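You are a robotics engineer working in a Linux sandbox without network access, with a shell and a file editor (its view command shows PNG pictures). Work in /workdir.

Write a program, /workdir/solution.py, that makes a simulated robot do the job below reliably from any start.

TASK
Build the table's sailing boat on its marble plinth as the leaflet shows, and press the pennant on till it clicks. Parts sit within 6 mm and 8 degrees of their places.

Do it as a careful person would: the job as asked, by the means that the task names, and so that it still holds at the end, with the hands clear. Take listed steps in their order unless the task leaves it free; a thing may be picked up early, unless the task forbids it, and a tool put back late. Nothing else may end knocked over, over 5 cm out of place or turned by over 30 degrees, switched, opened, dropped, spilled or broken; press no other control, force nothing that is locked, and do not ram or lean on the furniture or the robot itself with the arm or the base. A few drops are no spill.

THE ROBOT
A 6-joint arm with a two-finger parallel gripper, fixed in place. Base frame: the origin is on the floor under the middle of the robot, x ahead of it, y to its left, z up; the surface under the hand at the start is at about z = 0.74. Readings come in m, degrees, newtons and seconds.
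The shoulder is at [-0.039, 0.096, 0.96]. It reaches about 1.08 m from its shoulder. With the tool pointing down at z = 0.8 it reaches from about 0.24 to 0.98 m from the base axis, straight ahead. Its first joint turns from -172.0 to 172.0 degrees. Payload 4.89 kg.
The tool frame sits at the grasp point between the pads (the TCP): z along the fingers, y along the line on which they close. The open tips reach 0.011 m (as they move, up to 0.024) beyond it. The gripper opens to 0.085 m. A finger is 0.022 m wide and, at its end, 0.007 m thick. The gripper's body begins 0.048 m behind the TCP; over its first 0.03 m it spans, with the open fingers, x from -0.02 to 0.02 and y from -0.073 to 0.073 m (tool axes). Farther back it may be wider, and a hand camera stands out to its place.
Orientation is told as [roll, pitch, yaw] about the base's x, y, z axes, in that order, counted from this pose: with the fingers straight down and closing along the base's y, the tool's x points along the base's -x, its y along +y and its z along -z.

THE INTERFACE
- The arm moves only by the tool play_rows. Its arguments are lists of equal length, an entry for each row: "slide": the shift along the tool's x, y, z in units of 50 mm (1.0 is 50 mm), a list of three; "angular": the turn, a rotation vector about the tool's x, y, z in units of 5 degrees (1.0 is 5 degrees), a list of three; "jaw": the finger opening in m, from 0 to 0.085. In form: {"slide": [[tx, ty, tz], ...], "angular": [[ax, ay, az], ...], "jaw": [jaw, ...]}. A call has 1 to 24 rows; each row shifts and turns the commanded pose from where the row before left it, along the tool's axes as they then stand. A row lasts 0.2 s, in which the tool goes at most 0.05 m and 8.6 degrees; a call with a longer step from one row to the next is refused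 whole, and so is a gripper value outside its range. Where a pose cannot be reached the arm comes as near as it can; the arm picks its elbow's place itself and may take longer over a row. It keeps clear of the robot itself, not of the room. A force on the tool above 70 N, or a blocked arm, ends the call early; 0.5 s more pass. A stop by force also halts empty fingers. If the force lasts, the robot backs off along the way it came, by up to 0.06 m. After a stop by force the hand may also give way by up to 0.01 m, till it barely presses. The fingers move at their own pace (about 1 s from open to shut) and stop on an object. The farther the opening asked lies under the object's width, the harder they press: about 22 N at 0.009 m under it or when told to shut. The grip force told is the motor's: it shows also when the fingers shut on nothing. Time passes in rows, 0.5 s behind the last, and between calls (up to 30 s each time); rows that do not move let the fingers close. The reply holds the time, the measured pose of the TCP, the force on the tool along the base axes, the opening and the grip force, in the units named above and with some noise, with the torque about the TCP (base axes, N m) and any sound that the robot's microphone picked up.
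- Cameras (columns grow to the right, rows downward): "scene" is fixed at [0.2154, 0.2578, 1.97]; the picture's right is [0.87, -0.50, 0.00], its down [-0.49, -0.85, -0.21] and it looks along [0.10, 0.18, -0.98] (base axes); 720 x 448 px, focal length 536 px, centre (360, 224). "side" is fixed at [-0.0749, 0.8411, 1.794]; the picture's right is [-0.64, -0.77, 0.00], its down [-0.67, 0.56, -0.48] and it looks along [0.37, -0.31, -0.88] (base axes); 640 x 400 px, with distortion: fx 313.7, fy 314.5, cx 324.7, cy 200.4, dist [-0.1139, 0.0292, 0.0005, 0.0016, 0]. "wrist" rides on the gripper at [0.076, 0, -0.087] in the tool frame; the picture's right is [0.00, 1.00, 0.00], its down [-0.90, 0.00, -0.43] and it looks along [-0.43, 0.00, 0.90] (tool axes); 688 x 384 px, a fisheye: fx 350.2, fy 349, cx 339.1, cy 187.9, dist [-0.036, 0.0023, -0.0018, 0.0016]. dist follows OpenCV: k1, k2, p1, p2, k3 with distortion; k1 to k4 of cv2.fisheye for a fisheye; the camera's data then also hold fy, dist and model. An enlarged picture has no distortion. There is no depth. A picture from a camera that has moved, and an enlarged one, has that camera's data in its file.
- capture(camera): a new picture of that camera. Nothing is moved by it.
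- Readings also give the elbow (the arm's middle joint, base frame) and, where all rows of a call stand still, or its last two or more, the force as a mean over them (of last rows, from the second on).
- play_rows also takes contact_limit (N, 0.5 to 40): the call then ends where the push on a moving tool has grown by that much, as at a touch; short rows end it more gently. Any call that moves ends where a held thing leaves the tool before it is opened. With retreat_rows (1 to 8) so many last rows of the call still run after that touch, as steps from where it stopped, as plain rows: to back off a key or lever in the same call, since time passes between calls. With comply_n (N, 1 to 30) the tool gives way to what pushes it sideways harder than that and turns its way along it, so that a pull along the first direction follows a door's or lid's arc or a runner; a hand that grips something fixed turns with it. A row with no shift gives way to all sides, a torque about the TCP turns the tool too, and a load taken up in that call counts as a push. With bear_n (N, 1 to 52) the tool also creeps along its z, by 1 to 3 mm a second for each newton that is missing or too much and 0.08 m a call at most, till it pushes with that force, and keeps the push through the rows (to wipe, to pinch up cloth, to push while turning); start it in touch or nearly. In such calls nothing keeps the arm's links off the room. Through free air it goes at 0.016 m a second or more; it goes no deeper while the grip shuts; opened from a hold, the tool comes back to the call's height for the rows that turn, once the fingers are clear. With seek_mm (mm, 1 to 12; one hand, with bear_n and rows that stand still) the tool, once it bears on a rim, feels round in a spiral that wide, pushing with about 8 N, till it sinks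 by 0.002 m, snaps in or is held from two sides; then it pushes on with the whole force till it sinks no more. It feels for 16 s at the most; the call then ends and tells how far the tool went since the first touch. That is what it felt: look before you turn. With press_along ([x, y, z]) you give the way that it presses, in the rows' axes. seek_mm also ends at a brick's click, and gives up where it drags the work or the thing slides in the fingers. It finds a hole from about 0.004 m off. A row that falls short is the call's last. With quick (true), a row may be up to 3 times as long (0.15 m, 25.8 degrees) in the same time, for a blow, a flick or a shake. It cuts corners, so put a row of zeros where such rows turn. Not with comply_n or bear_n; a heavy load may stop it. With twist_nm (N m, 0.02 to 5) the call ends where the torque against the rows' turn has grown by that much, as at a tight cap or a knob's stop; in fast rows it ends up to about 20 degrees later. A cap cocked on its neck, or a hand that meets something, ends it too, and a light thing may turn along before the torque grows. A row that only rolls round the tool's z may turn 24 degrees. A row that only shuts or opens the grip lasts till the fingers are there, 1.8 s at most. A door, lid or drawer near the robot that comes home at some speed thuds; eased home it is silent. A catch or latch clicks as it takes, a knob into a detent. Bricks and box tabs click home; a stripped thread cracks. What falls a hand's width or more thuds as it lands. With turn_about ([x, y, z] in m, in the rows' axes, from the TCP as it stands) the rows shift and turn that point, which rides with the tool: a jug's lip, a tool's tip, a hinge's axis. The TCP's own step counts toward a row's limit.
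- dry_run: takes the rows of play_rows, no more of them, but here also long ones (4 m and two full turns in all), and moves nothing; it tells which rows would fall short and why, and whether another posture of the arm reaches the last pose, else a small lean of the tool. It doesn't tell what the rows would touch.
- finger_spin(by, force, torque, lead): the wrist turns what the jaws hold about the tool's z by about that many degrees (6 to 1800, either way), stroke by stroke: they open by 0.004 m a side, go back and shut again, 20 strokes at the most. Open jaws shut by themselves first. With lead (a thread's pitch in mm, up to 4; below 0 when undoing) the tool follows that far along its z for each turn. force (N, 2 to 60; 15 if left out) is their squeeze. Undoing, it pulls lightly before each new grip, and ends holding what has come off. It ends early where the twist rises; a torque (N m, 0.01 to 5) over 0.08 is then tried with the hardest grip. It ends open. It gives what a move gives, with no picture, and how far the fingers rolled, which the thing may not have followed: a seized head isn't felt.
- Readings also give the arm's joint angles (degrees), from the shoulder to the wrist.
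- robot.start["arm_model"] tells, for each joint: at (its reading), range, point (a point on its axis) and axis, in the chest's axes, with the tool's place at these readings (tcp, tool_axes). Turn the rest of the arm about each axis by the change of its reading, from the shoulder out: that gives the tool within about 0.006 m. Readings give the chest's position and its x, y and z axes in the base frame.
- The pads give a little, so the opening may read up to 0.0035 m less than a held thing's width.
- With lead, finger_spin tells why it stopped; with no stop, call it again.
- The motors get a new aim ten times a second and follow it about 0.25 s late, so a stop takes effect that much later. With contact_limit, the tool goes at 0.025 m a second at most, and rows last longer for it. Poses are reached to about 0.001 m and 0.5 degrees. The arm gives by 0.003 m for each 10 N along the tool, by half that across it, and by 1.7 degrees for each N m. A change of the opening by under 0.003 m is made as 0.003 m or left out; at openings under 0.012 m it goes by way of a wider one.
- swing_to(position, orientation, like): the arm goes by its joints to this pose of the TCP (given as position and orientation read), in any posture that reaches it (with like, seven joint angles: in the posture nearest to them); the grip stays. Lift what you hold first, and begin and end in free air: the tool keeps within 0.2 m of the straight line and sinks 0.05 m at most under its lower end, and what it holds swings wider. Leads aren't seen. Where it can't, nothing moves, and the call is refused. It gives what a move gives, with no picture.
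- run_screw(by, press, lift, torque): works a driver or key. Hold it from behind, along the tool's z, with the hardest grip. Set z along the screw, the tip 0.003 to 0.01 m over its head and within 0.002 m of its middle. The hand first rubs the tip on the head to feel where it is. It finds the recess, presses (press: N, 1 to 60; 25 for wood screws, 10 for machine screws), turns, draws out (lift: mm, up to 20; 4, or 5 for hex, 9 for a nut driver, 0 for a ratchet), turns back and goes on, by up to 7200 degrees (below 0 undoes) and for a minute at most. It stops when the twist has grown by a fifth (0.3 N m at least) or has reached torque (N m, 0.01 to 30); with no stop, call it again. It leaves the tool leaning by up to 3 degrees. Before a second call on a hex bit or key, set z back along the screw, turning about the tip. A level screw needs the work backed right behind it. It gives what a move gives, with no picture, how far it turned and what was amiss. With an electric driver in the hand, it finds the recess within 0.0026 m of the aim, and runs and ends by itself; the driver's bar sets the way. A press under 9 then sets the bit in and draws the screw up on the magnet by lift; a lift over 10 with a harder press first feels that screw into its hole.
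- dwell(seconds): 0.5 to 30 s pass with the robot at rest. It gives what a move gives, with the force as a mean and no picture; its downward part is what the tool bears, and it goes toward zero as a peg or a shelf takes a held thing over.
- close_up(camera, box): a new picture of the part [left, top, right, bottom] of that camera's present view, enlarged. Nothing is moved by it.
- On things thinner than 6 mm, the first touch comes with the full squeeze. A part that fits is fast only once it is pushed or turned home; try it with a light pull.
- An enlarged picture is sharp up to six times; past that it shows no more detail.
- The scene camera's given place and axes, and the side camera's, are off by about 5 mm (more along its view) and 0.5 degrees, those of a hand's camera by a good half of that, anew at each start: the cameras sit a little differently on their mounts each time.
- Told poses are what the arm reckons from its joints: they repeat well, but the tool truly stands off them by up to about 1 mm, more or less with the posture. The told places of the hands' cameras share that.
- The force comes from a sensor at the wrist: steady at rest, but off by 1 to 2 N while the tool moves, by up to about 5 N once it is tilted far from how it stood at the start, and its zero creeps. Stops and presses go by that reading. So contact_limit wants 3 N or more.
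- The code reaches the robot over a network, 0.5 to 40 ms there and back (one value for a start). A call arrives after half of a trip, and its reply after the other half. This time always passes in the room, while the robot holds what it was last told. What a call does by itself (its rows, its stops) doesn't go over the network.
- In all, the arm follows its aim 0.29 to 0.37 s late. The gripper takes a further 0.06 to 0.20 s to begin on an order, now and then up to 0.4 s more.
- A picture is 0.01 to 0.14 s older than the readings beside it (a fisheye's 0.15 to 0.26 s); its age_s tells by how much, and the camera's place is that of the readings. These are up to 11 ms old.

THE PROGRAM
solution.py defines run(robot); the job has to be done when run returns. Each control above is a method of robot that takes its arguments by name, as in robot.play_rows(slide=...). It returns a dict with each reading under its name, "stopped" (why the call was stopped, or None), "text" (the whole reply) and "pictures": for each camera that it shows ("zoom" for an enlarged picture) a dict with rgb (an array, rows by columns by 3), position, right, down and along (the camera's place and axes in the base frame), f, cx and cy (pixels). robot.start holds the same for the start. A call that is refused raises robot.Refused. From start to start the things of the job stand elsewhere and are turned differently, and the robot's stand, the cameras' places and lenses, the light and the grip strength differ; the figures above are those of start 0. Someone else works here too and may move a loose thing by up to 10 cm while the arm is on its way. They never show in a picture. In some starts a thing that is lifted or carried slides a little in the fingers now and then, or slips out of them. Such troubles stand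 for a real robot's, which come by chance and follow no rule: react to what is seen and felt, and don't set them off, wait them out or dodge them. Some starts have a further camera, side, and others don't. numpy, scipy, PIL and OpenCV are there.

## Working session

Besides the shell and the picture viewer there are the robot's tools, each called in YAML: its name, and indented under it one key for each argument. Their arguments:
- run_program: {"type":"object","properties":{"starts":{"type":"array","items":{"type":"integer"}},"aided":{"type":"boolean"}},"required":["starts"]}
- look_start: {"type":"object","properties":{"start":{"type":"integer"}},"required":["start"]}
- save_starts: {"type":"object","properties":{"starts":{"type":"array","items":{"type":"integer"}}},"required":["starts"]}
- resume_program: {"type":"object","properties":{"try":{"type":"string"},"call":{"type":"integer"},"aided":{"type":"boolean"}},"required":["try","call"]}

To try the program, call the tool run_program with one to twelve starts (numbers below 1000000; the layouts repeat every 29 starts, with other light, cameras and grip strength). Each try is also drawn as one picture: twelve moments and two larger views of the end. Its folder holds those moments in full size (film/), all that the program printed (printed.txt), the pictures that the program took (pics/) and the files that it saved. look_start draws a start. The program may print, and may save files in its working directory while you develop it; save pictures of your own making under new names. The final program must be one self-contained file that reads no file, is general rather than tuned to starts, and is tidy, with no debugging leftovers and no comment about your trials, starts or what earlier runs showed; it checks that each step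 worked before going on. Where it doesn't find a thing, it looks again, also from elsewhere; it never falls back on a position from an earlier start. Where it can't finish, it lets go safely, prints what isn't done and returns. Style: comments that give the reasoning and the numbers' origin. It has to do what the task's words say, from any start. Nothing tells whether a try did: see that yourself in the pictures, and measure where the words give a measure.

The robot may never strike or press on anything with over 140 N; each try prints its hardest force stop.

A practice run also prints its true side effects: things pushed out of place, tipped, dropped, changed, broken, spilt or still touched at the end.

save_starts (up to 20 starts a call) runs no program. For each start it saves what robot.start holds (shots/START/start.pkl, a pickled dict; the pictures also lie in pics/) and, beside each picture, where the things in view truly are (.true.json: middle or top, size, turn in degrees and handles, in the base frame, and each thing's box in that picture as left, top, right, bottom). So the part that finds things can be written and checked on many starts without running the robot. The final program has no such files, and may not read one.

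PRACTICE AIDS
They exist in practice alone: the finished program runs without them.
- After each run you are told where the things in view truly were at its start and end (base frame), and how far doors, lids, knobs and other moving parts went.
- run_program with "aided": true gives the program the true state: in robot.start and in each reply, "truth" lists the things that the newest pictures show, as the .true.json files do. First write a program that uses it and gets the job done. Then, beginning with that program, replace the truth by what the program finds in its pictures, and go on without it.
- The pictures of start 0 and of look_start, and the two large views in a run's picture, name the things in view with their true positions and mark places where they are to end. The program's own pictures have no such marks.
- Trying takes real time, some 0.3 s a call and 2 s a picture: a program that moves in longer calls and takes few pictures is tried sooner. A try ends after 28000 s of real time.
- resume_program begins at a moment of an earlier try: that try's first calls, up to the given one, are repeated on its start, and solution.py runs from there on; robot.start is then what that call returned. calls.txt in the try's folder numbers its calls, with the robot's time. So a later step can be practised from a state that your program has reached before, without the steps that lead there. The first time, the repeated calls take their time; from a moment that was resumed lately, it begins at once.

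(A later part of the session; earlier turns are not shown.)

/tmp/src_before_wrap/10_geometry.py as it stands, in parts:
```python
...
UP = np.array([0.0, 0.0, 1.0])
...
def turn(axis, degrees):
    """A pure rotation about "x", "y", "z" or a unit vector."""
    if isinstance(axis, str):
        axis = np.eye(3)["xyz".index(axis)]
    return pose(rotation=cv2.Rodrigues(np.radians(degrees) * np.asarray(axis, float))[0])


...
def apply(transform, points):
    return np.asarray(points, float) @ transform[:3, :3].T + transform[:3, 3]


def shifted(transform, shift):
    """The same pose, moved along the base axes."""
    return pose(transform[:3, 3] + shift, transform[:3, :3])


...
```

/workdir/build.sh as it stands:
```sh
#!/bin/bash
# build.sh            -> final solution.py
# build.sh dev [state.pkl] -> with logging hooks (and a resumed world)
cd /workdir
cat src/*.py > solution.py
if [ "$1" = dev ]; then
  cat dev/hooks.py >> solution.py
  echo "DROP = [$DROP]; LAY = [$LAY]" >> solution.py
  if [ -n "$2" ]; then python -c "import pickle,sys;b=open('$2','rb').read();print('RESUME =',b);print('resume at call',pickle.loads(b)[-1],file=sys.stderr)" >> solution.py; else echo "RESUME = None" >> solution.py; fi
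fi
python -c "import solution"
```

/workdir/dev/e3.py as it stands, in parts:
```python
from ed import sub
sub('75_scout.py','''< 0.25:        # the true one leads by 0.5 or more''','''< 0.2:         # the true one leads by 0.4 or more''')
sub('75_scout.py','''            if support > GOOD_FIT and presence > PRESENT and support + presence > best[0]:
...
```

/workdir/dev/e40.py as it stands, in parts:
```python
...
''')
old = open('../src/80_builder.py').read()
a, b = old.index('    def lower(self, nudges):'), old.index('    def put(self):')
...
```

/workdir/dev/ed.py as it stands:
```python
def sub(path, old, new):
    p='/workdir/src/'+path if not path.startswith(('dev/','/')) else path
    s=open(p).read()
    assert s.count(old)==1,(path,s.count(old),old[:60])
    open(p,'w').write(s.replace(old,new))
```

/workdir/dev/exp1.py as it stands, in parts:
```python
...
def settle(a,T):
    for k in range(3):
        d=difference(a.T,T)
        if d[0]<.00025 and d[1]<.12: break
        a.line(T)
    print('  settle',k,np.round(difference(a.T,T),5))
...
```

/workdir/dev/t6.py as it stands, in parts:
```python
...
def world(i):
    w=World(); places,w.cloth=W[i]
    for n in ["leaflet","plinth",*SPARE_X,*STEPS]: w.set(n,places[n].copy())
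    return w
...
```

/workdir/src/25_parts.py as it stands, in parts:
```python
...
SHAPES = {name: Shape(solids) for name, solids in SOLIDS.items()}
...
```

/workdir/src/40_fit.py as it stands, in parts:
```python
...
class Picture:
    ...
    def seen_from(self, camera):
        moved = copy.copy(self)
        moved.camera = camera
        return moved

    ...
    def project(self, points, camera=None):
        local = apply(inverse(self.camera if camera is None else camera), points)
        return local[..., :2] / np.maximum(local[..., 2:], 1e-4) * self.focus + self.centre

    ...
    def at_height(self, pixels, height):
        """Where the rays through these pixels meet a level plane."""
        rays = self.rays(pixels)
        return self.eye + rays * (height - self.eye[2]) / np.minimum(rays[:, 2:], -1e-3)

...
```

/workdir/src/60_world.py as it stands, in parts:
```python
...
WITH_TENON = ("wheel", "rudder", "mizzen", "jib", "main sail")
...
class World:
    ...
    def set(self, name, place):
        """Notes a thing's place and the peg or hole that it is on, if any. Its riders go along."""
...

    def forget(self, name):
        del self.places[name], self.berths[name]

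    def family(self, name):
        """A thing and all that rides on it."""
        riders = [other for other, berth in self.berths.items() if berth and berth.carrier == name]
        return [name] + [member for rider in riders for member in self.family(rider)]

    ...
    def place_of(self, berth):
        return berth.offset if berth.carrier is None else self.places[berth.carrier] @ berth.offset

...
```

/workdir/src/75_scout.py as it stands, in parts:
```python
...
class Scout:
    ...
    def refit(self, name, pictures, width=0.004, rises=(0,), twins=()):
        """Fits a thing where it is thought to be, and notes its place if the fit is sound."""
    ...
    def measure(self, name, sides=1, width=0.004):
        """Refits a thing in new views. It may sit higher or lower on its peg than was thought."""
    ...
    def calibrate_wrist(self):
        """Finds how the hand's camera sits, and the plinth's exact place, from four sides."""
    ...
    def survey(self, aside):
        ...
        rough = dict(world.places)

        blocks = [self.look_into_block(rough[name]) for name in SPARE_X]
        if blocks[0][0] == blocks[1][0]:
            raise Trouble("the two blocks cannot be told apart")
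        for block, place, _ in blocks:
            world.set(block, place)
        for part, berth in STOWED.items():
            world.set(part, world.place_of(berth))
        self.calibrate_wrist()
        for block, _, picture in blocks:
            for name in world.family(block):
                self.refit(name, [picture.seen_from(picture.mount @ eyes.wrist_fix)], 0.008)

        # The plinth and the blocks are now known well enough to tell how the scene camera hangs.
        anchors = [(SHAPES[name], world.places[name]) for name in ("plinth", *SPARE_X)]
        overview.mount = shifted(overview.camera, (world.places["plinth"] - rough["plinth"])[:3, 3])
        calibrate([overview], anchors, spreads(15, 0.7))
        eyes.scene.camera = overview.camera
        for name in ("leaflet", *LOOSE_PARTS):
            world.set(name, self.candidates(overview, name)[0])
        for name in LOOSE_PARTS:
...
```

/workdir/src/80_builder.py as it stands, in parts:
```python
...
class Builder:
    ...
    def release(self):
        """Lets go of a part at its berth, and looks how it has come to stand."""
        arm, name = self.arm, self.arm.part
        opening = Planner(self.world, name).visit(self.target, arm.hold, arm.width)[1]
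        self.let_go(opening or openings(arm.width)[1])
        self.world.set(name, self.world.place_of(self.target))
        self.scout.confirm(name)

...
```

```bash
cd /workdir/dev; cat > e1.py <<'EOF'
from ed import sub
sub('60_world.py', '''    def forget(self, name):''', '''    def settle(self, name, berth):
        """Notes that a part has been left in a berth. In its hole, a tenon leans 2 degrees aft."""
        lean = 2 if berth.carrier and name in WITH_TENON else 0
        self.set(name, self.place_of(berth) @ turn("y", -lean))

    def forget(self, name):''')
sub('75_scout.py', '''            world.set(part, world.place_of(berth))
        self.calibrate_wrist()
        for block, _, picture in blocks:
            for name in world.family(block):
                self.refit(name, [picture.seen_from(picture.mount @ eyes.wrist_fix)], 0.008)
''', '''            world.settle(part, berth)
        self.calibrate_wrist()
        for block, place, picture in blocks:      # read anew, from where the camera truly was
            top = apply(place, SHAPES[block].high * UP)
            pixel, picture = picture.project(top), picture.seen_from(picture.mount @ eyes.wrist_fix)
            world.set(block, shifted(place, picture.at_height([pixel], top[2])[0] - top))
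            for name in world.family(block):
                if not self.refit(name, [picture], 0.008).sound:
                    self.measure(name, 2, 0.008)
''')
sub('80_builder.py', '''        self.world.set(name, self.world.place_of(self.target))
''', '''        self.world.settle(name, self.target)
''')
EOF
PYTHONPATH=.:$PYTHONPATH python e1.py; cd ..; grep -n "block" src/25_parts.py; awk 'length>100' src/*.py; cat src/25_parts.py
```

```text
9:SPARE_X = {"sail block": -50, "fittings block": -71}      # each block has one empty hole
59:def block_solids(spare_x):
82:    "sail block": block_solids(SPARE_X["sail block"]),
83:    "fittings block": block_solids(SPARE_X["fittings block"])
# --------------------------------------------------------------------------- the kit
# All sizes were measured in close-ups of the hand's camera. A part's frame has x toward the bow
# and z up; its origin lies on the axis of its tenon or hole, at the level that it is seated on.

TABLE = 0.74
HOLE = 8.6                # square holes; the 8 mm tenons have chamfers of 0.9 mm
TENON = 22.0              # how deep a tenon goes in
DECK_HOLES = {"rudder": -145, "mizzen": -100, "wheel": -68, "main sail": 16, "jib": 112}
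SPARE_X = {"sail block": -50, "fittings block": -71}      # each block has one empty hole
DECK_HALF_WIDTHS = (20.0, 22.6, 24.7, 26.45, 27.75, 28.6, 29.0, 29.05, 28.8, 28.2, 27.05, 25.2,
                    22.5, 18.95, 14.4, 8.8, 2.0)          # every 20 mm from stern to bow


def tenon(top):
    return np.vstack([box((-4, 4), (-4, 4), (top, 1.5 - TENON)),
                      box((-3.1, 3.1), (-3.1, 3.1), (-TENON,))]), "wood"


def plinth_solids():
    solids = [(rounded_box((-120, 120), (-50, 50), (0, 20), 1.5), "marble"),
              (box((-35, 35), (-50.4, -50), (3, 17)), "brass")]         # the name plate
    for x, radius in ((-50, 5.5), (50, 4.0)):       # the thick peg is the one toward the stern
        solids += [(lathe([(20, 13), (30, 13)], x), "brass"),
                   (lathe([(30, radius), (43, radius), (46, radius - 1.85)], x), "brass")]
    return solids


def hull_solids():
    def waterline(z, length, width):
        return np.array([(x * length, side * half * width, z) for side in (-1, 1)
                         for x, half in zip(range(-160, 161, 20), DECK_HALF_WIDTHS)])
    lines = [waterline(0, 1, 1), waterline(-0.3, 1, 1), waterline(-26.4, 0.93, 0.94),
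             waterline(-46, 0.75, 0.63)]
    solids = [(np.vstack(lines[k:k + 2]), paint)
              for k, paint in enumerate(("wood", "white", "navy"))]
    solids += [(square_hole(x, 0, 0, HOLE), "hole") for x in DECK_HOLES.values()]
    return solids + [(lathe([(0, 4), (8.5, 4), (12, 2.3)], -28), "brass"),      # the cabin's peg
                     (lathe([(0, 6), (12.5, 6), (16, 4)], 70), "brass")]        # the bollard


def wheel_solids():
    hub = np.array([-8.0, 0.0, 23.5])
    solids = [tenon(0), (rounded_box((-6, 6), (-6, 6), (0, 27.4), 0.9), "brass")]
    solids += [(piece[:, [2, 0, 1]] + hub, "wood") for piece in ring_pieces(12.55, 1.83, 16, 8)]
    for angle in np.arange(4) * np.pi / 4:
        spoke = 17 * np.array([0, np.cos(angle), np.sin(angle)])
        solids.append((rod(hub - spoke, hub + spoke, 1.13, 6), "wood"))
    return solids


def mast_solids(foot, top, boom, tack, clew, head, paint):
    """A round mast on a square tenon, with a boom (x, z, radius) and a triangular sail."""
    boom_end, boom_z, boom_radius = boom
    return [tenon(foot), (lathe([(foot, 5.47), (top, 5.47)]), "wood"),
            (rod((-4.5, 0, boom_z), (boom_end, 0, boom_z), boom_radius), "wood"),
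            (plate([(-5.2, tack), (clew, tack), (-5.2, head)], 2.5), paint)]


def block_solids(spare_x):
    return [(box((-85, 85), (-60, 60), (0, 30)), "pine"),
            (square_hole(spare_x, -35, 30, HOLE), "hole")]


SOLIDS = {
    "plinth": plinth_solids(),
    "hull": hull_solids(),
    "cabin": [(box((-62, 16), (-18, 18), (0, 20)), "blue"), (round_hole(-44, -0.05, 4.4), "hole")]
    + [(square_hole(0, 0, z, 10.3), "hole") for z in (20, -0.05)],
    "lifebuoy": [(piece + (0, 0, 5.3), "white" if k // 3 % 2 else "red")
                 for k, piece in enumerate(ring_pieces(12.75, 5.3, 24, 14))],
    "wheel": wheel_solids(),
    "rudder": [tenon(-0.4), (rounded_box((-34, 8), (-6, 6), (-0.4, 15), 1.4), "wood"),
               (plate([(-20, -0.4), (-34, -0.4), (-45.9, -28), (-20, -28)], 4.2), "navy")],
    "mizzen": mast_solids(22.8, 115.0, (-63.9, 34.0, 2.9), 37.3, -60.4, 110.3, "blue"),
    "jib": [tenon(28), (rod((20.5, 0, 24.3), (-78.2, 0, 141.7), 2.07), "wood"),
            (plate([(18.6, 24.4), (-73.8, 28.1), (-77.9, 140.5)], 2.4), "orange")],
    "main sail": mast_solids(41.1, 165.0, (-99.9, 50.1, 2.9), 53.4, -96.6, 160.7, "white")
    + [(lathe([(165, 3.2), (176.3, 3.2), (178, 2.1)]), "brass")],
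    "pennant": [(lathe([(0, 7.5), (18.7, 7.5), (22, 5.45)]), "brass"),
                (round_hole(0, -0.05, 3.5), "hole"),
                (plate([(-7, 3.2), (-7, 19.6), (-41, 11.85)], 2.0), "red")],
    "sail block": block_solids(SPARE_X["sail block"]),
    "fittings block": block_solids(SPARE_X["fittings block"])
    + [(lathe([(30, 3), (38.5, 3), (40, 2.1)], 60) - (0, 35, 0), "pine")],      # the pennant's pin
    "leaflet": [(np.vstack([box((-210, 210), (-97, 50), (0,)), box((-210, 210), (53,), (265,)),
                            box((-130, 130), (97,), (0,))]), "white")],
}
SHAPES = {name: Shape(solids) for name, solids in SOLIDS.items()}


def both_sides(x, y, z):
    return [(x, y, z), (x, -y, z)]


# The ways in which a thing can lie, as its direction that then points down: the faces of its
# convex hull that have the centre of mass over them. The most usual one comes first.
BOTTOM, TOP = (0, 0, -1), (0, 0, 1)
DOWN_SIDES = {
    "hull": [BOTTOM, *both_sides(0.02, 0.91, -0.41), *both_sides(0.03, 1, -0.07)],
    "cabin": [BOTTOM, TOP, *both_sides(0, 1, 0)],
    "wheel": [(1, 0, 0), (-0.985, 0, -0.17), *both_sides(0.66, 0.75, 0),
              *both_sides(0.14, 0.96, -0.25)],
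    "rudder": [*both_sides(0, 1, 0), (0.25, 0, -0.97), TOP, (0.98, 0, -0.18)],
    "mizzen": both_sides(-0.04, 1, 0),
    "jib": both_sides(-0.027, 1, 0),
    "main sail": both_sides(-0.026, 1, 0),
    "pennant": [BOTTOM, TOP, *both_sides(-0.156, 0.988, 0)],
}
RESTS = {name: [shape.resting(side) for side in DOWN_SIDES.get(name, [BOTTOM])]
         for name, shape in SHAPES.items()}
# Half turns after which only the holes, or the pennant's chamfer, tell the difference.
TWINS = {name: [pose(SHAPES[name].middle) @ turn(axis, 180) @ pose(-SHAPES[name].middle)
                for axis in axes] for name, axes in (("cabin", "xyz"), ("pennant", "x"))}
```

```bash
cd /workdir/dev; cat > e1.py <<'EOF'
from ed import sub
sub('75_scout.py', '''                if not self.refit(name, [picture], 0.008).sound:
                    self.measure(name, 2, 0.008)
''', '''                self.refit(name, [picture], 0.008)
''')
EOF
PYTHONPATH=.:$PYTHONPATH python e1.py; cd ..; awk 'length>100' src/*.py; ./build.sh dev
```

```text
(no output)
```

run_program:
  starts: [69,77,89,90,91,92,93,94,95,96,97,98]
  aided: true

```text
start 69: the program ran to its end; ended at 760 s after 488 calls; force stops 0; side effects: none; picture: runs/041_start69/film.png
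truly, at the start (base frame, m): boat hull middle [0.271, 0.76, 0.771], turned 4.0 degrees; blue cabin middle [0.772, 0.579, 0.75], turned -73.0 degrees; red lifebuoy middle [0.073, 0.641, 0.745], turned 155.0 degrees; steering wheel middle [0.062, 0.817, 0.748], turned 64.0 degrees; boat rudder middle [0.434, 0.69, 0.761], turned -7.0 degrees; blue mizzen sail middle [-0.038, 0.563, 0.816], turned 18.0 degrees; orange jib sail middle [0.589, 0.636, 0.83], turned -5.0 degrees; white main sail middle [-0.079, 0.623, 0.846], turned 18.0 degrees; red pennant middle [0.616, 0.563, 0.781], turned -5.0 degrees; marble plinth middle [0.25, 0.655, 0.763], turned 0.0 degrees; sail block middle [-0.077, 0.587, 0.755], turned 18.0 degrees
truly, at the end (base frame, m): boat hull middle [0.26, 0.655, 0.801], turned 0.0 degrees; blue cabin middle [0.253, 0.655, 0.826], turned 0.0 degrees; red lifebuoy middle [0.331, 0.655, 0.822], turned 0.0 degrees; steering wheel middle [0.189, 0.655, 0.825], turned 0.0 degrees; boat rudder middle [0.096, 0.656, 0.81], turned 0.0 degrees; blue mizzen sail middle [0.128, 0.656, 0.861], turned 0.0 degrees; orange jib sail middle [0.341, 0.655, 0.876], turned 0.0 degrees; white main sail middle [0.225, 0.656, 0.892], turned 0.0 degrees; red pennant middle [0.251, 0.656, 0.991], turned 0.0 degrees
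The boat is built, and its pennant has clicked.

start 77: the program ran to its end; ended at 787 s after 521 calls; force stops 0; side effects: none; picture: runs/041_start77/film.png
truly, at the start (base frame, m): boat hull middle [0.487, 0.682, 0.771], turned -49.0 degrees; blue cabin middle [0.773, 0.444, 0.75], turned -77.0 degrees; red lifebuoy middle [0.278, 0.901, 0.745], turned 9.0 degrees; steering wheel middle [0.277, 0.487, 0.748], turned -126.0 degrees; boat rudder middle [0.399, 0.298, 0.746], turned -87.0 degrees; blue mizzen sail middle [0.15, 0.621, 0.816], turned -74.0 degrees; orange jib sail middle [0.622, 0.252, 0.83], turned -26.0 degrees; white main sail middle [0.212, 0.66, 0.846], turned -74.0 degrees; red pennant middle [0.622, 0.175, 0.781], turned -26.0 degrees; fittings block middle [0.599, 0.225, 0.76], turned -26.0 degrees; marble plinth middle [0.428, 0.499, 0.763], turned -45.0 degrees
truly, at the end (base frame, m): boat hull middle [0.435, 0.491, 0.801], turned -45.0 degrees; blue cabin middle [0.431, 0.497, 0.826], turned -45.0 degrees; red lifebuoy middle [0.485, 0.441, 0.822], turned -45.0 degrees; steering wheel middle [0.386, 0.541, 0.825], turned -45.0 degrees; boat rudder middle [0.319, 0.607, 0.81], turned -45.0 degrees; blue mizzen sail middle [0.343, 0.585, 0.861], turned -45.0 degrees; orange jib sail middle [0.492, 0.434, 0.876], turned -45.0 degrees; white main sail middle [0.411, 0.516, 0.892], turned -45.0 degrees; red pennant middle [0.43, 0.499, 0.991], turned -46.0 degrees
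The boat is built, and its pennant has clicked.

start 89: the program ran to its end; ended at 780 s after 489 calls; force stops 0; side effects: none; picture: runs/041_start89/film.png
truly, at the start (base frame, m): boat hull middle [0.504, 0.626, 0.771], turned 142.0 degrees; blue cabin middle [0.855, 0.225, 0.75], turned -46.0 degrees; red lifebuoy middle [0.095, 0.646, 0.745], turned 3.0 degrees; steering wheel middle [0.0, 0.766, 0.748], turned -171.0 degrees; boat rudder middle [0.392, 0.204, 0.746], turned 153.0 degrees; blue mizzen sail middle [0.204, 0.7, 0.816], turned -48.0 degrees; orange jib sail middle [0.653, 0.332, 0.83], turned -41.0 degrees; white main sail middle [0.242, 0.762, 0.846], turned -48.0 degrees; red pennant middle [0.633, 0.257, 0.781], turned -41.0 degrees; fittings block middle [0.624, 0.311, 0.76], turned -41.0 degrees
truly, at the end (base frame, m): boat hull middle [0.435, 0.491, 0.801], turned -45.0 degrees; blue cabin middle [0.429, 0.496, 0.826], turned -46.0 degrees; red lifebuoy middle [0.484, 0.443, 0.822], turned -45.0 degrees; steering wheel middle [0.384, 0.541, 0.825], turned -45.0 degrees; boat rudder middle [0.318, 0.607, 0.81], turned -45.0 degrees; blue mizzen sail middle [0.341, 0.584, 0.861], turned -45.0 degrees; orange jib sail middle [0.492, 0.435, 0.876], turned -45.0 degrees; white main sail middle [0.41, 0.516, 0.892], turned -45.0 degrees; red pennant middle [0.429, 0.498, 0.991], turned -46.0 degrees
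The boat is built, and its pennant has clicked.

start 90: the program ran to its end; ended at 730 s after 476 calls; force stops 0; side effects: none; picture: runs/041_start90/film.png
truly, at the start (base frame, m): boat hull middle [0.371, 0.826, 0.771], turned 24.0 degrees; blue cabin middle [0.803, 0.624, 0.75], turned -55.0 degrees; red lifebuoy middle [0.043, 0.718, 0.745], turned -152.0 degrees; steering wheel middle [0.173, 0.539, 0.771], turned 67.0 degrees; boat rudder middle [0.44, 0.552, 0.746], turned -42.0 degrees; blue mizzen sail middle [0.111, 0.512, 0.816], turned 1.0 degrees; orange jib sail middle [0.636, 0.614, 0.83], turned -1.0 degrees; white main sail middle [0.09, 0.582, 0.846], turned 1.0 degrees; red pennant middle [0.669, 0.543, 0.781], turned -1.0 degrees; sail block middle [0.081, 0.547, 0.755], turned 1.0 degrees
truly, at the end (base frame, m): boat hull middle [0.36, 0.655, 0.801], turned 0.0 degrees; blue cabin middle [0.353, 0.655, 0.826], turned -1.0 degrees; red lifebuoy middle [0.431, 0.654, 0.822], turned 90.0 degrees; steering wheel middle [0.29, 0.655, 0.825], turned 0.0 degrees; boat rudder middle [0.196, 0.655, 0.81], turned 0.0 degrees; blue mizzen sail middle [0.229, 0.655, 0.861], turned 0.0 degrees; orange jib sail middle [0.441, 0.654, 0.876], turned 0.0 degrees; white main sail middle [0.326, 0.656, 0.892], turned 0.0 degrees; red pennant middle [0.352, 0.656, 0.991], turned -1.0 degrees
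The boat is built, and its pennant has clicked.

start 91: the program ran to its end; ended at 783 s after 512 calls; force stops 0; side effects: none; picture: runs/041_start91/film.png
truly, at the start (base frame, m): boat hull middle [0.464, 0.728, 0.771], turned -55.0 degrees; blue cabin middle [0.865, 0.27, 0.75], turned -171.0 degrees; red lifebuoy middle [0.06, 0.758, 0.745], turned -61.0 degrees; steering wheel middle [0.343, 0.504, 0.748], turned 60.0 degrees; boat rudder middle [0.748, 0.149, 0.746], turned 147.0 degrees; blue mizzen sail middle [0.221, 0.542, 0.816], turned -43.0 degrees; orange jib sail middle [0.689, 0.358, 0.83], turned -49.0 degrees; white main sail middle [0.254, 0.607, 0.846], turned -43.0 degrees; red pennant middle [0.659, 0.287, 0.781], turned -49.0 degrees; sail block middle [0.223, 0.588, 0.755], turned -43.0 degrees
truly, at the end (base frame, m): boat hull middle [0.47, 0.526, 0.801], turned -45.0 degrees; blue cabin middle [0.465, 0.531, 0.826], turned -45.0 degrees; red lifebuoy middle [0.519, 0.477, 0.822], turned -135.0 degrees; steering wheel middle [0.42, 0.576, 0.825], turned -45.0 degrees; boat rudder middle [0.355, 0.643, 0.81], turned -45.0 degrees; blue mizzen sail middle [0.378, 0.62, 0.861], turned -45.0 degrees; orange jib sail middle [0.526, 0.468, 0.876], turned -45.0 degrees; white main sail middle [0.445, 0.551, 0.892], turned -45.0 degrees; red pennant middle [0.464, 0.532, 0.991], turned -45.0 degrees
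The boat is built, and its pennant has clicked.

start 92: the program ran to its end; ended at 883 s after 544 calls; force stops 0; side effects: none; picture: runs/041_start92/film.png
truly, at the start (base frame, m): boat hull middle [0.495, 0.59, 0.771], turned 125.0 degrees; blue cabin middle [0.576, 0.096, 0.75], turned 139.0 degrees; red lifebuoy middle [0.331, 0.332, 0.745], turned 89.0 degrees; steering wheel middle [0.195, 0.552, 0.748], turned -60.0 degrees; boat rudder middle [0.83, 0.253, 0.746], turned 42.0 degrees; blue mizzen sail middle [0.251, 0.584, 0.816], turned -46.0 degrees; orange jib sail middle [0.656, 0.322, 0.83], turned -12.0 degrees; white main sail middle [0.288, 0.647, 0.846], turned -46.0 degrees; red pennant middle [0.675, 0.247, 0.781], turned -12.0 degrees; fittings block middle [0.64, 0.29, 0.76], turned -12.0 degrees; marble plinth middle [0.428, 0.428, 0.763], turned -45.0 degrees
truly, at the end (base frame, m): boat hull middle [0.435, 0.42, 0.801], turned -45.0 degrees; blue cabin middle [0.43, 0.426, 0.826], turned -46.0 degrees; red lifebuoy middle [0.483, 0.371, 0.822], turned -135.0 degrees; steering wheel middle [0.385, 0.471, 0.825], turned -45.0 degrees; boat rudder middle [0.319, 0.537, 0.81], turned -45.0 degrees; blue mizzen sail middle [0.342, 0.514, 0.861], turned -45.0 degrees; orange jib sail middle [0.492, 0.363, 0.876], turned -45.0 degrees; white main sail middle [0.411, 0.446, 0.892], turned -45.0 degrees; red pennant middle [0.431, 0.428, 0.991], turned -45.0 degrees
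The boat is built, and its pennant has clicked.

start 93: the program ran to its end; ended at 880 s after 576 calls; force stops 0; side effects: none; picture: runs/041_start93/film.png
truly, at the start (base frame, m): boat hull middle [0.805, -0.164, 0.771], turned 91.0 degrees; blue cabin middle [0.489, -0.467, 0.75], turned -62.0 degrees; red lifebuoy middle [0.73, 0.065, 0.745], turned 98.0 degrees; steering wheel middle [0.714, -0.207, 0.748], turned -179.0 degrees; boat rudder middle [0.743, -0.477, 0.746], turned 20.0 degrees; blue mizzen sail middle [0.556, -0.032, 0.816], turned -76.0 degrees; orange jib sail middle [0.64, -0.625, 0.83], turned -92.0 degrees; white main sail middle [0.619, 0.004, 0.846], turned -76.0 degrees; red pennant middle [0.569, -0.656, 0.781], turned -92.0 degrees; sail block middle [0.583, 0.004, 0.755], turned -76.0 degrees
truly, at the end (base frame, m): boat hull middle [0.605, -0.31, 0.801], turned -90.0 degrees; blue cabin middle [0.606, -0.303, 0.826], turned -89.0 degrees; red lifebuoy middle [0.606, -0.379, 0.822], turned -179.0 degrees; steering wheel middle [0.605, -0.24, 0.825], turned -90.0 degrees; boat rudder middle [0.604, -0.146, 0.81], turned -90.0 degrees; blue mizzen sail middle [0.604, -0.179, 0.861], turned -90.0 degrees; orange jib sail middle [0.606, -0.391, 0.876], turned -90.0 degrees; white main sail middle [0.606, -0.275, 0.892], turned -90.0 degrees; red pennant middle [0.607, -0.301, 0.991], turned -90.0 degrees
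Trying again, as the lifebuoy has slipped out of the fingers.
Trying again, as the wheel was not as it had been seen.
Trying again, as the rudder has slipped out of the fingers.
Trying again, as the jib needs another hold.
The boat is built, and its pennant has clicked.

start 94: the program ran to its end; ended at 776 s after 479 calls; force stops 0; side effects: none; picture: runs/041_start94/film.png
truly, at the start (base frame, m): boat hull middle [0.519, 0.674, 0.771], turned -23.0 degrees; blue cabin middle [0.503, 0.257, 0.75], turned 99.0 degrees; red lifebuoy middle [0.396, 0.844, 0.745], turned 16.0 degrees; steering wheel middle [0.291, 0.537, 0.748], turned -138.0 degrees; boat rudder middle [0.684, 0.435, 0.746], turned -147.0 degrees; blue mizzen sail middle [0.24, 0.659, 0.816], turned -44.0 degrees; orange jib sail middle [0.674, 0.319, 0.83], turned -43.0 degrees; white main sail middle [0.273, 0.724, 0.846], turned -44.0 degrees; red pennant middle [0.651, 0.245, 0.781], turned -43.0 degrees; sail block middle [0.243, 0.705, 0.755], turned -44.0 degrees
truly, at the end (base frame, m): boat hull middle [0.47, 0.456, 0.801], turned -45.0 degrees; blue cabin middle [0.465, 0.461, 0.826], turned -45.0 degrees; red lifebuoy middle [0.518, 0.407, 0.822], turned -135.0 degrees; steering wheel middle [0.42, 0.506, 0.825], turned -45.0 degrees; boat rudder middle [0.354, 0.572, 0.81], turned -45.0 degrees; blue mizzen sail middle [0.377, 0.549, 0.861], turned -45.0 degrees; orange jib sail middle [0.527, 0.399, 0.876], turned -45.0 degrees; white main sail middle [0.446, 0.481, 0.892], turned -45.0 degrees; red pennant middle [0.464, 0.463, 0.991], turned -45.0 degrees
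The boat is built, and its pennant has clicked.

start 95: the program ran to its end; ended at 780 s after 520 calls; force stops 0; side effects: none; picture: runs/041_start95/film.png
truly, at the start (base frame, m): boat hull middle [0.458, 0.696, 0.771], turned -34.0 degrees; blue cabin middle [0.605, 0.484, 0.75], turned 27.0 degrees; red lifebuoy middle [0.293, 0.699, 0.745], turned -166.0 degrees; steering wheel middle [-0.053, 0.832, 0.748], turned 115.0 degrees; boat rudder middle [0.219, 0.467, 0.746], turned 4.0 degrees; blue mizzen sail middle [0.093, 0.641, 0.816], turned -14.0 degrees; orange jib sail middle [0.607, 0.286, 0.83], turned -59.0 degrees; white main sail middle [0.09, 0.714, 0.846], turned -14.0 degrees; red pennant middle [0.565, 0.22, 0.781], turned -59.0 degrees; marble plinth middle [0.357, 0.499, 0.763], turned -45.0 degrees; sail block middle [0.072, 0.682, 0.755], turned -14.0 degrees
truly, at the end (base frame, m): boat hull middle [0.365, 0.491, 0.801], turned -45.0 degrees; blue cabin middle [0.36, 0.497, 0.826], turned -45.0 degrees; red lifebuoy middle [0.413, 0.443, 0.822], turned 45.0 degrees; steering wheel middle [0.315, 0.541, 0.825], turned -45.0 degrees; boat rudder middle [0.248, 0.607, 0.81], turned -45.0 degrees; blue mizzen sail middle [0.272, 0.585, 0.861], turned -45.0 degrees; orange jib sail middle [0.422, 0.435, 0.876], turned -45.0 degrees; white main sail middle [0.34, 0.516, 0.892], turned -45.0 degrees; red pennant middle [0.358, 0.497, 0.991], turned -45.0 degrees
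The boat is built, and its pennant has clicked.

start 96: the program ran to its end; ended at 749 s after 468 calls; force stops 0; side effects: none; picture: runs/041_start96/film.png
truly, at the start (base frame, m): boat hull middle [0.727, 0.389, 0.771], turned -59.0 degrees; blue cabin middle [0.706, 0.069, 0.75], turned -39.0 degrees; red lifebuoy middle [0.263, 0.449, 0.745], turned 162.0 degrees; steering wheel middle [0.294, 0.788, 0.748], turned -53.0 degrees; boat rudder middle [0.507, 0.489, 0.746], turned -145.0 degrees; blue mizzen sail middle [0.197, 0.623, 0.816], turned -56.0 degrees; orange jib sail middle [0.541, 0.216, 0.83], turned -15.0 degrees; white main sail middle [0.243, 0.679, 0.846], turned -56.0 degrees; red pennant middle [0.557, 0.139, 0.781], turned -15.0 degrees; sail block middle [0.209, 0.667, 0.755], turned -56.0 degrees; marble plinth middle [0.428, 0.428, 0.763], turned -45.0 degrees; leaflet middle [0.663, 0.73, 0.873], turned -45.0 degrees
truly, at the end (base frame, m): boat hull middle [0.435, 0.421, 0.801], turned -45.0 degrees; blue cabin middle [0.429, 0.426, 0.826], turned -45.0 degrees; red lifebuoy middle [0.484, 0.372, 0.822], turned -135.0 degrees; steering wheel middle [0.385, 0.47, 0.825], turned -45.0 degrees; boat rudder middle [0.318, 0.536, 0.81], turned -45.0 degrees; blue mizzen sail middle [0.341, 0.513, 0.861], turned -45.0 degrees; orange jib sail middle [0.492, 0.364, 0.876], turned -45.0 degrees; white main sail middle [0.41, 0.445, 0.892], turned -45.0 degrees; red pennant middle [0.429, 0.427, 0.991], turned -45.0 degrees
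The boat is built, and its pennant has clicked.

start 97: the program ran to its end; ended at 730 s after 474 calls; force stops 0; side effects: none; picture: runs/041_start97/film.png
truly, at the start (base frame, m): boat hull middle [0.524, 0.6, 0.771], turned -34.0 degrees; blue cabin middle [0.718, 0.371, 0.75], turned -40.0 degrees; red lifebuoy middle [0.182, 0.46, 0.745], turned 142.0 degrees; steering wheel middle [0.365, 0.774, 0.748], turned 179.0 degrees; boat rudder middle [0.368, 0.334, 0.746], turned -159.0 degrees; blue mizzen sail middle [0.243, 0.632, 0.816], turned -45.0 degrees; orange jib sail middle [0.589, 0.185, 0.83], turned -81.0 degrees; white main sail middle [0.278, 0.695, 0.846], turned -45.0 degrees; red pennant middle [0.525, 0.14, 0.781], turned -81.0 degrees; fittings block middle [0.553, 0.188, 0.76], turned -81.0 degrees; marble plinth middle [0.463, 0.463, 0.763], turned -45.0 degrees
truly, at the end (base frame, m): boat hull middle [0.471, 0.456, 0.801], turned -45.0 degrees; blue cabin middle [0.466, 0.461, 0.826], turned -45.0 degrees; red lifebuoy middle [0.521, 0.407, 0.822], turned -45.0 degrees; steering wheel middle [0.421, 0.506, 0.825], turned -45.0 degrees; boat rudder middle [0.355, 0.572, 0.81], turned -45.0 degrees; blue mizzen sail middle [0.378, 0.549, 0.861], turned -45.0 degrees; orange jib sail middle [0.528, 0.399, 0.876], turned -45.0 degrees; white main sail middle [0.446, 0.481, 0.892], turned -45.0 degrees; red pennant middle [0.465, 0.463, 0.991], turned -45.0 degrees
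The boat is built, and its pennant has clicked.

start 98: the program ran to its end; ended at 2594 s after 1920 calls; force stops 0; side effects: none; picture: runs/041_start98/film.png
truly, at the start (base frame, m): boat hull middle [0.272, 0.76, 0.771], turned 4.0 degrees; blue cabin middle [0.772, 0.579, 0.75], turned -73.0 degrees; red lifebuoy middle [0.073, 0.641, 0.745], turned 155.0 degrees; steering wheel middle [0.062, 0.817, 0.748], turned 64.0 degrees; boat rudder middle [0.435, 0.69, 0.761], turned -7.0 degrees; blue mizzen sail middle [-0.038, 0.563, 0.816], turned 18.0 degrees; orange jib sail middle [0.589, 0.635, 0.83], turned -5.0 degrees; white main sail middle [-0.079, 0.623, 0.846], turned 18.0 degrees; red pennant middle [0.617, 0.562, 0.781], turned -5.0 degrees; marble plinth middle [0.25, 0.655, 0.763], turned 0.0 degrees; fittings block middle [0.577, 0.601, 0.76], turned -5.0 degrees
truly, at the end (base frame, m): boat hull middle [0.216, 0.456, 0.771], turned 150.0 degrees; blue cabin middle [0.772, 0.579, 0.75], turned -73.0 degrees; red lifebuoy middle [0.073, 0.641, 0.745], turned 155.0 degrees; steering wheel middle [0.062, 0.817, 0.748], turned 64.0 degrees; boat rudder middle [0.435, 0.69, 0.761], turned -7.0 degrees; blue mizzen sail middle [-0.038, 0.563, 0.816], turned 18.0 degrees; orange jib sail middle [0.589, 0.635, 0.83], turned -5.0 degrees; white main sail middle [-0.079, 0.623, 0.846], turned 18.0 degrees; red pennant middle [0.617, 0.562, 0.781], turned -5.0 degrees
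Trying again, as the hull has slipped out of the fingers.
Trying again, as the fingers slipped off at the hull.
Trying again, as the hull has slipped out of the fingers.
Trying again, as the grip failed at the hull.
Trying again, as the hull has slipped out of the fingers.
Not done, as the hull would not go in its place. Not in place: hull, cabin, lifebuoy, wheel, rudder, mizzen, jib, main sail, pennant.
```

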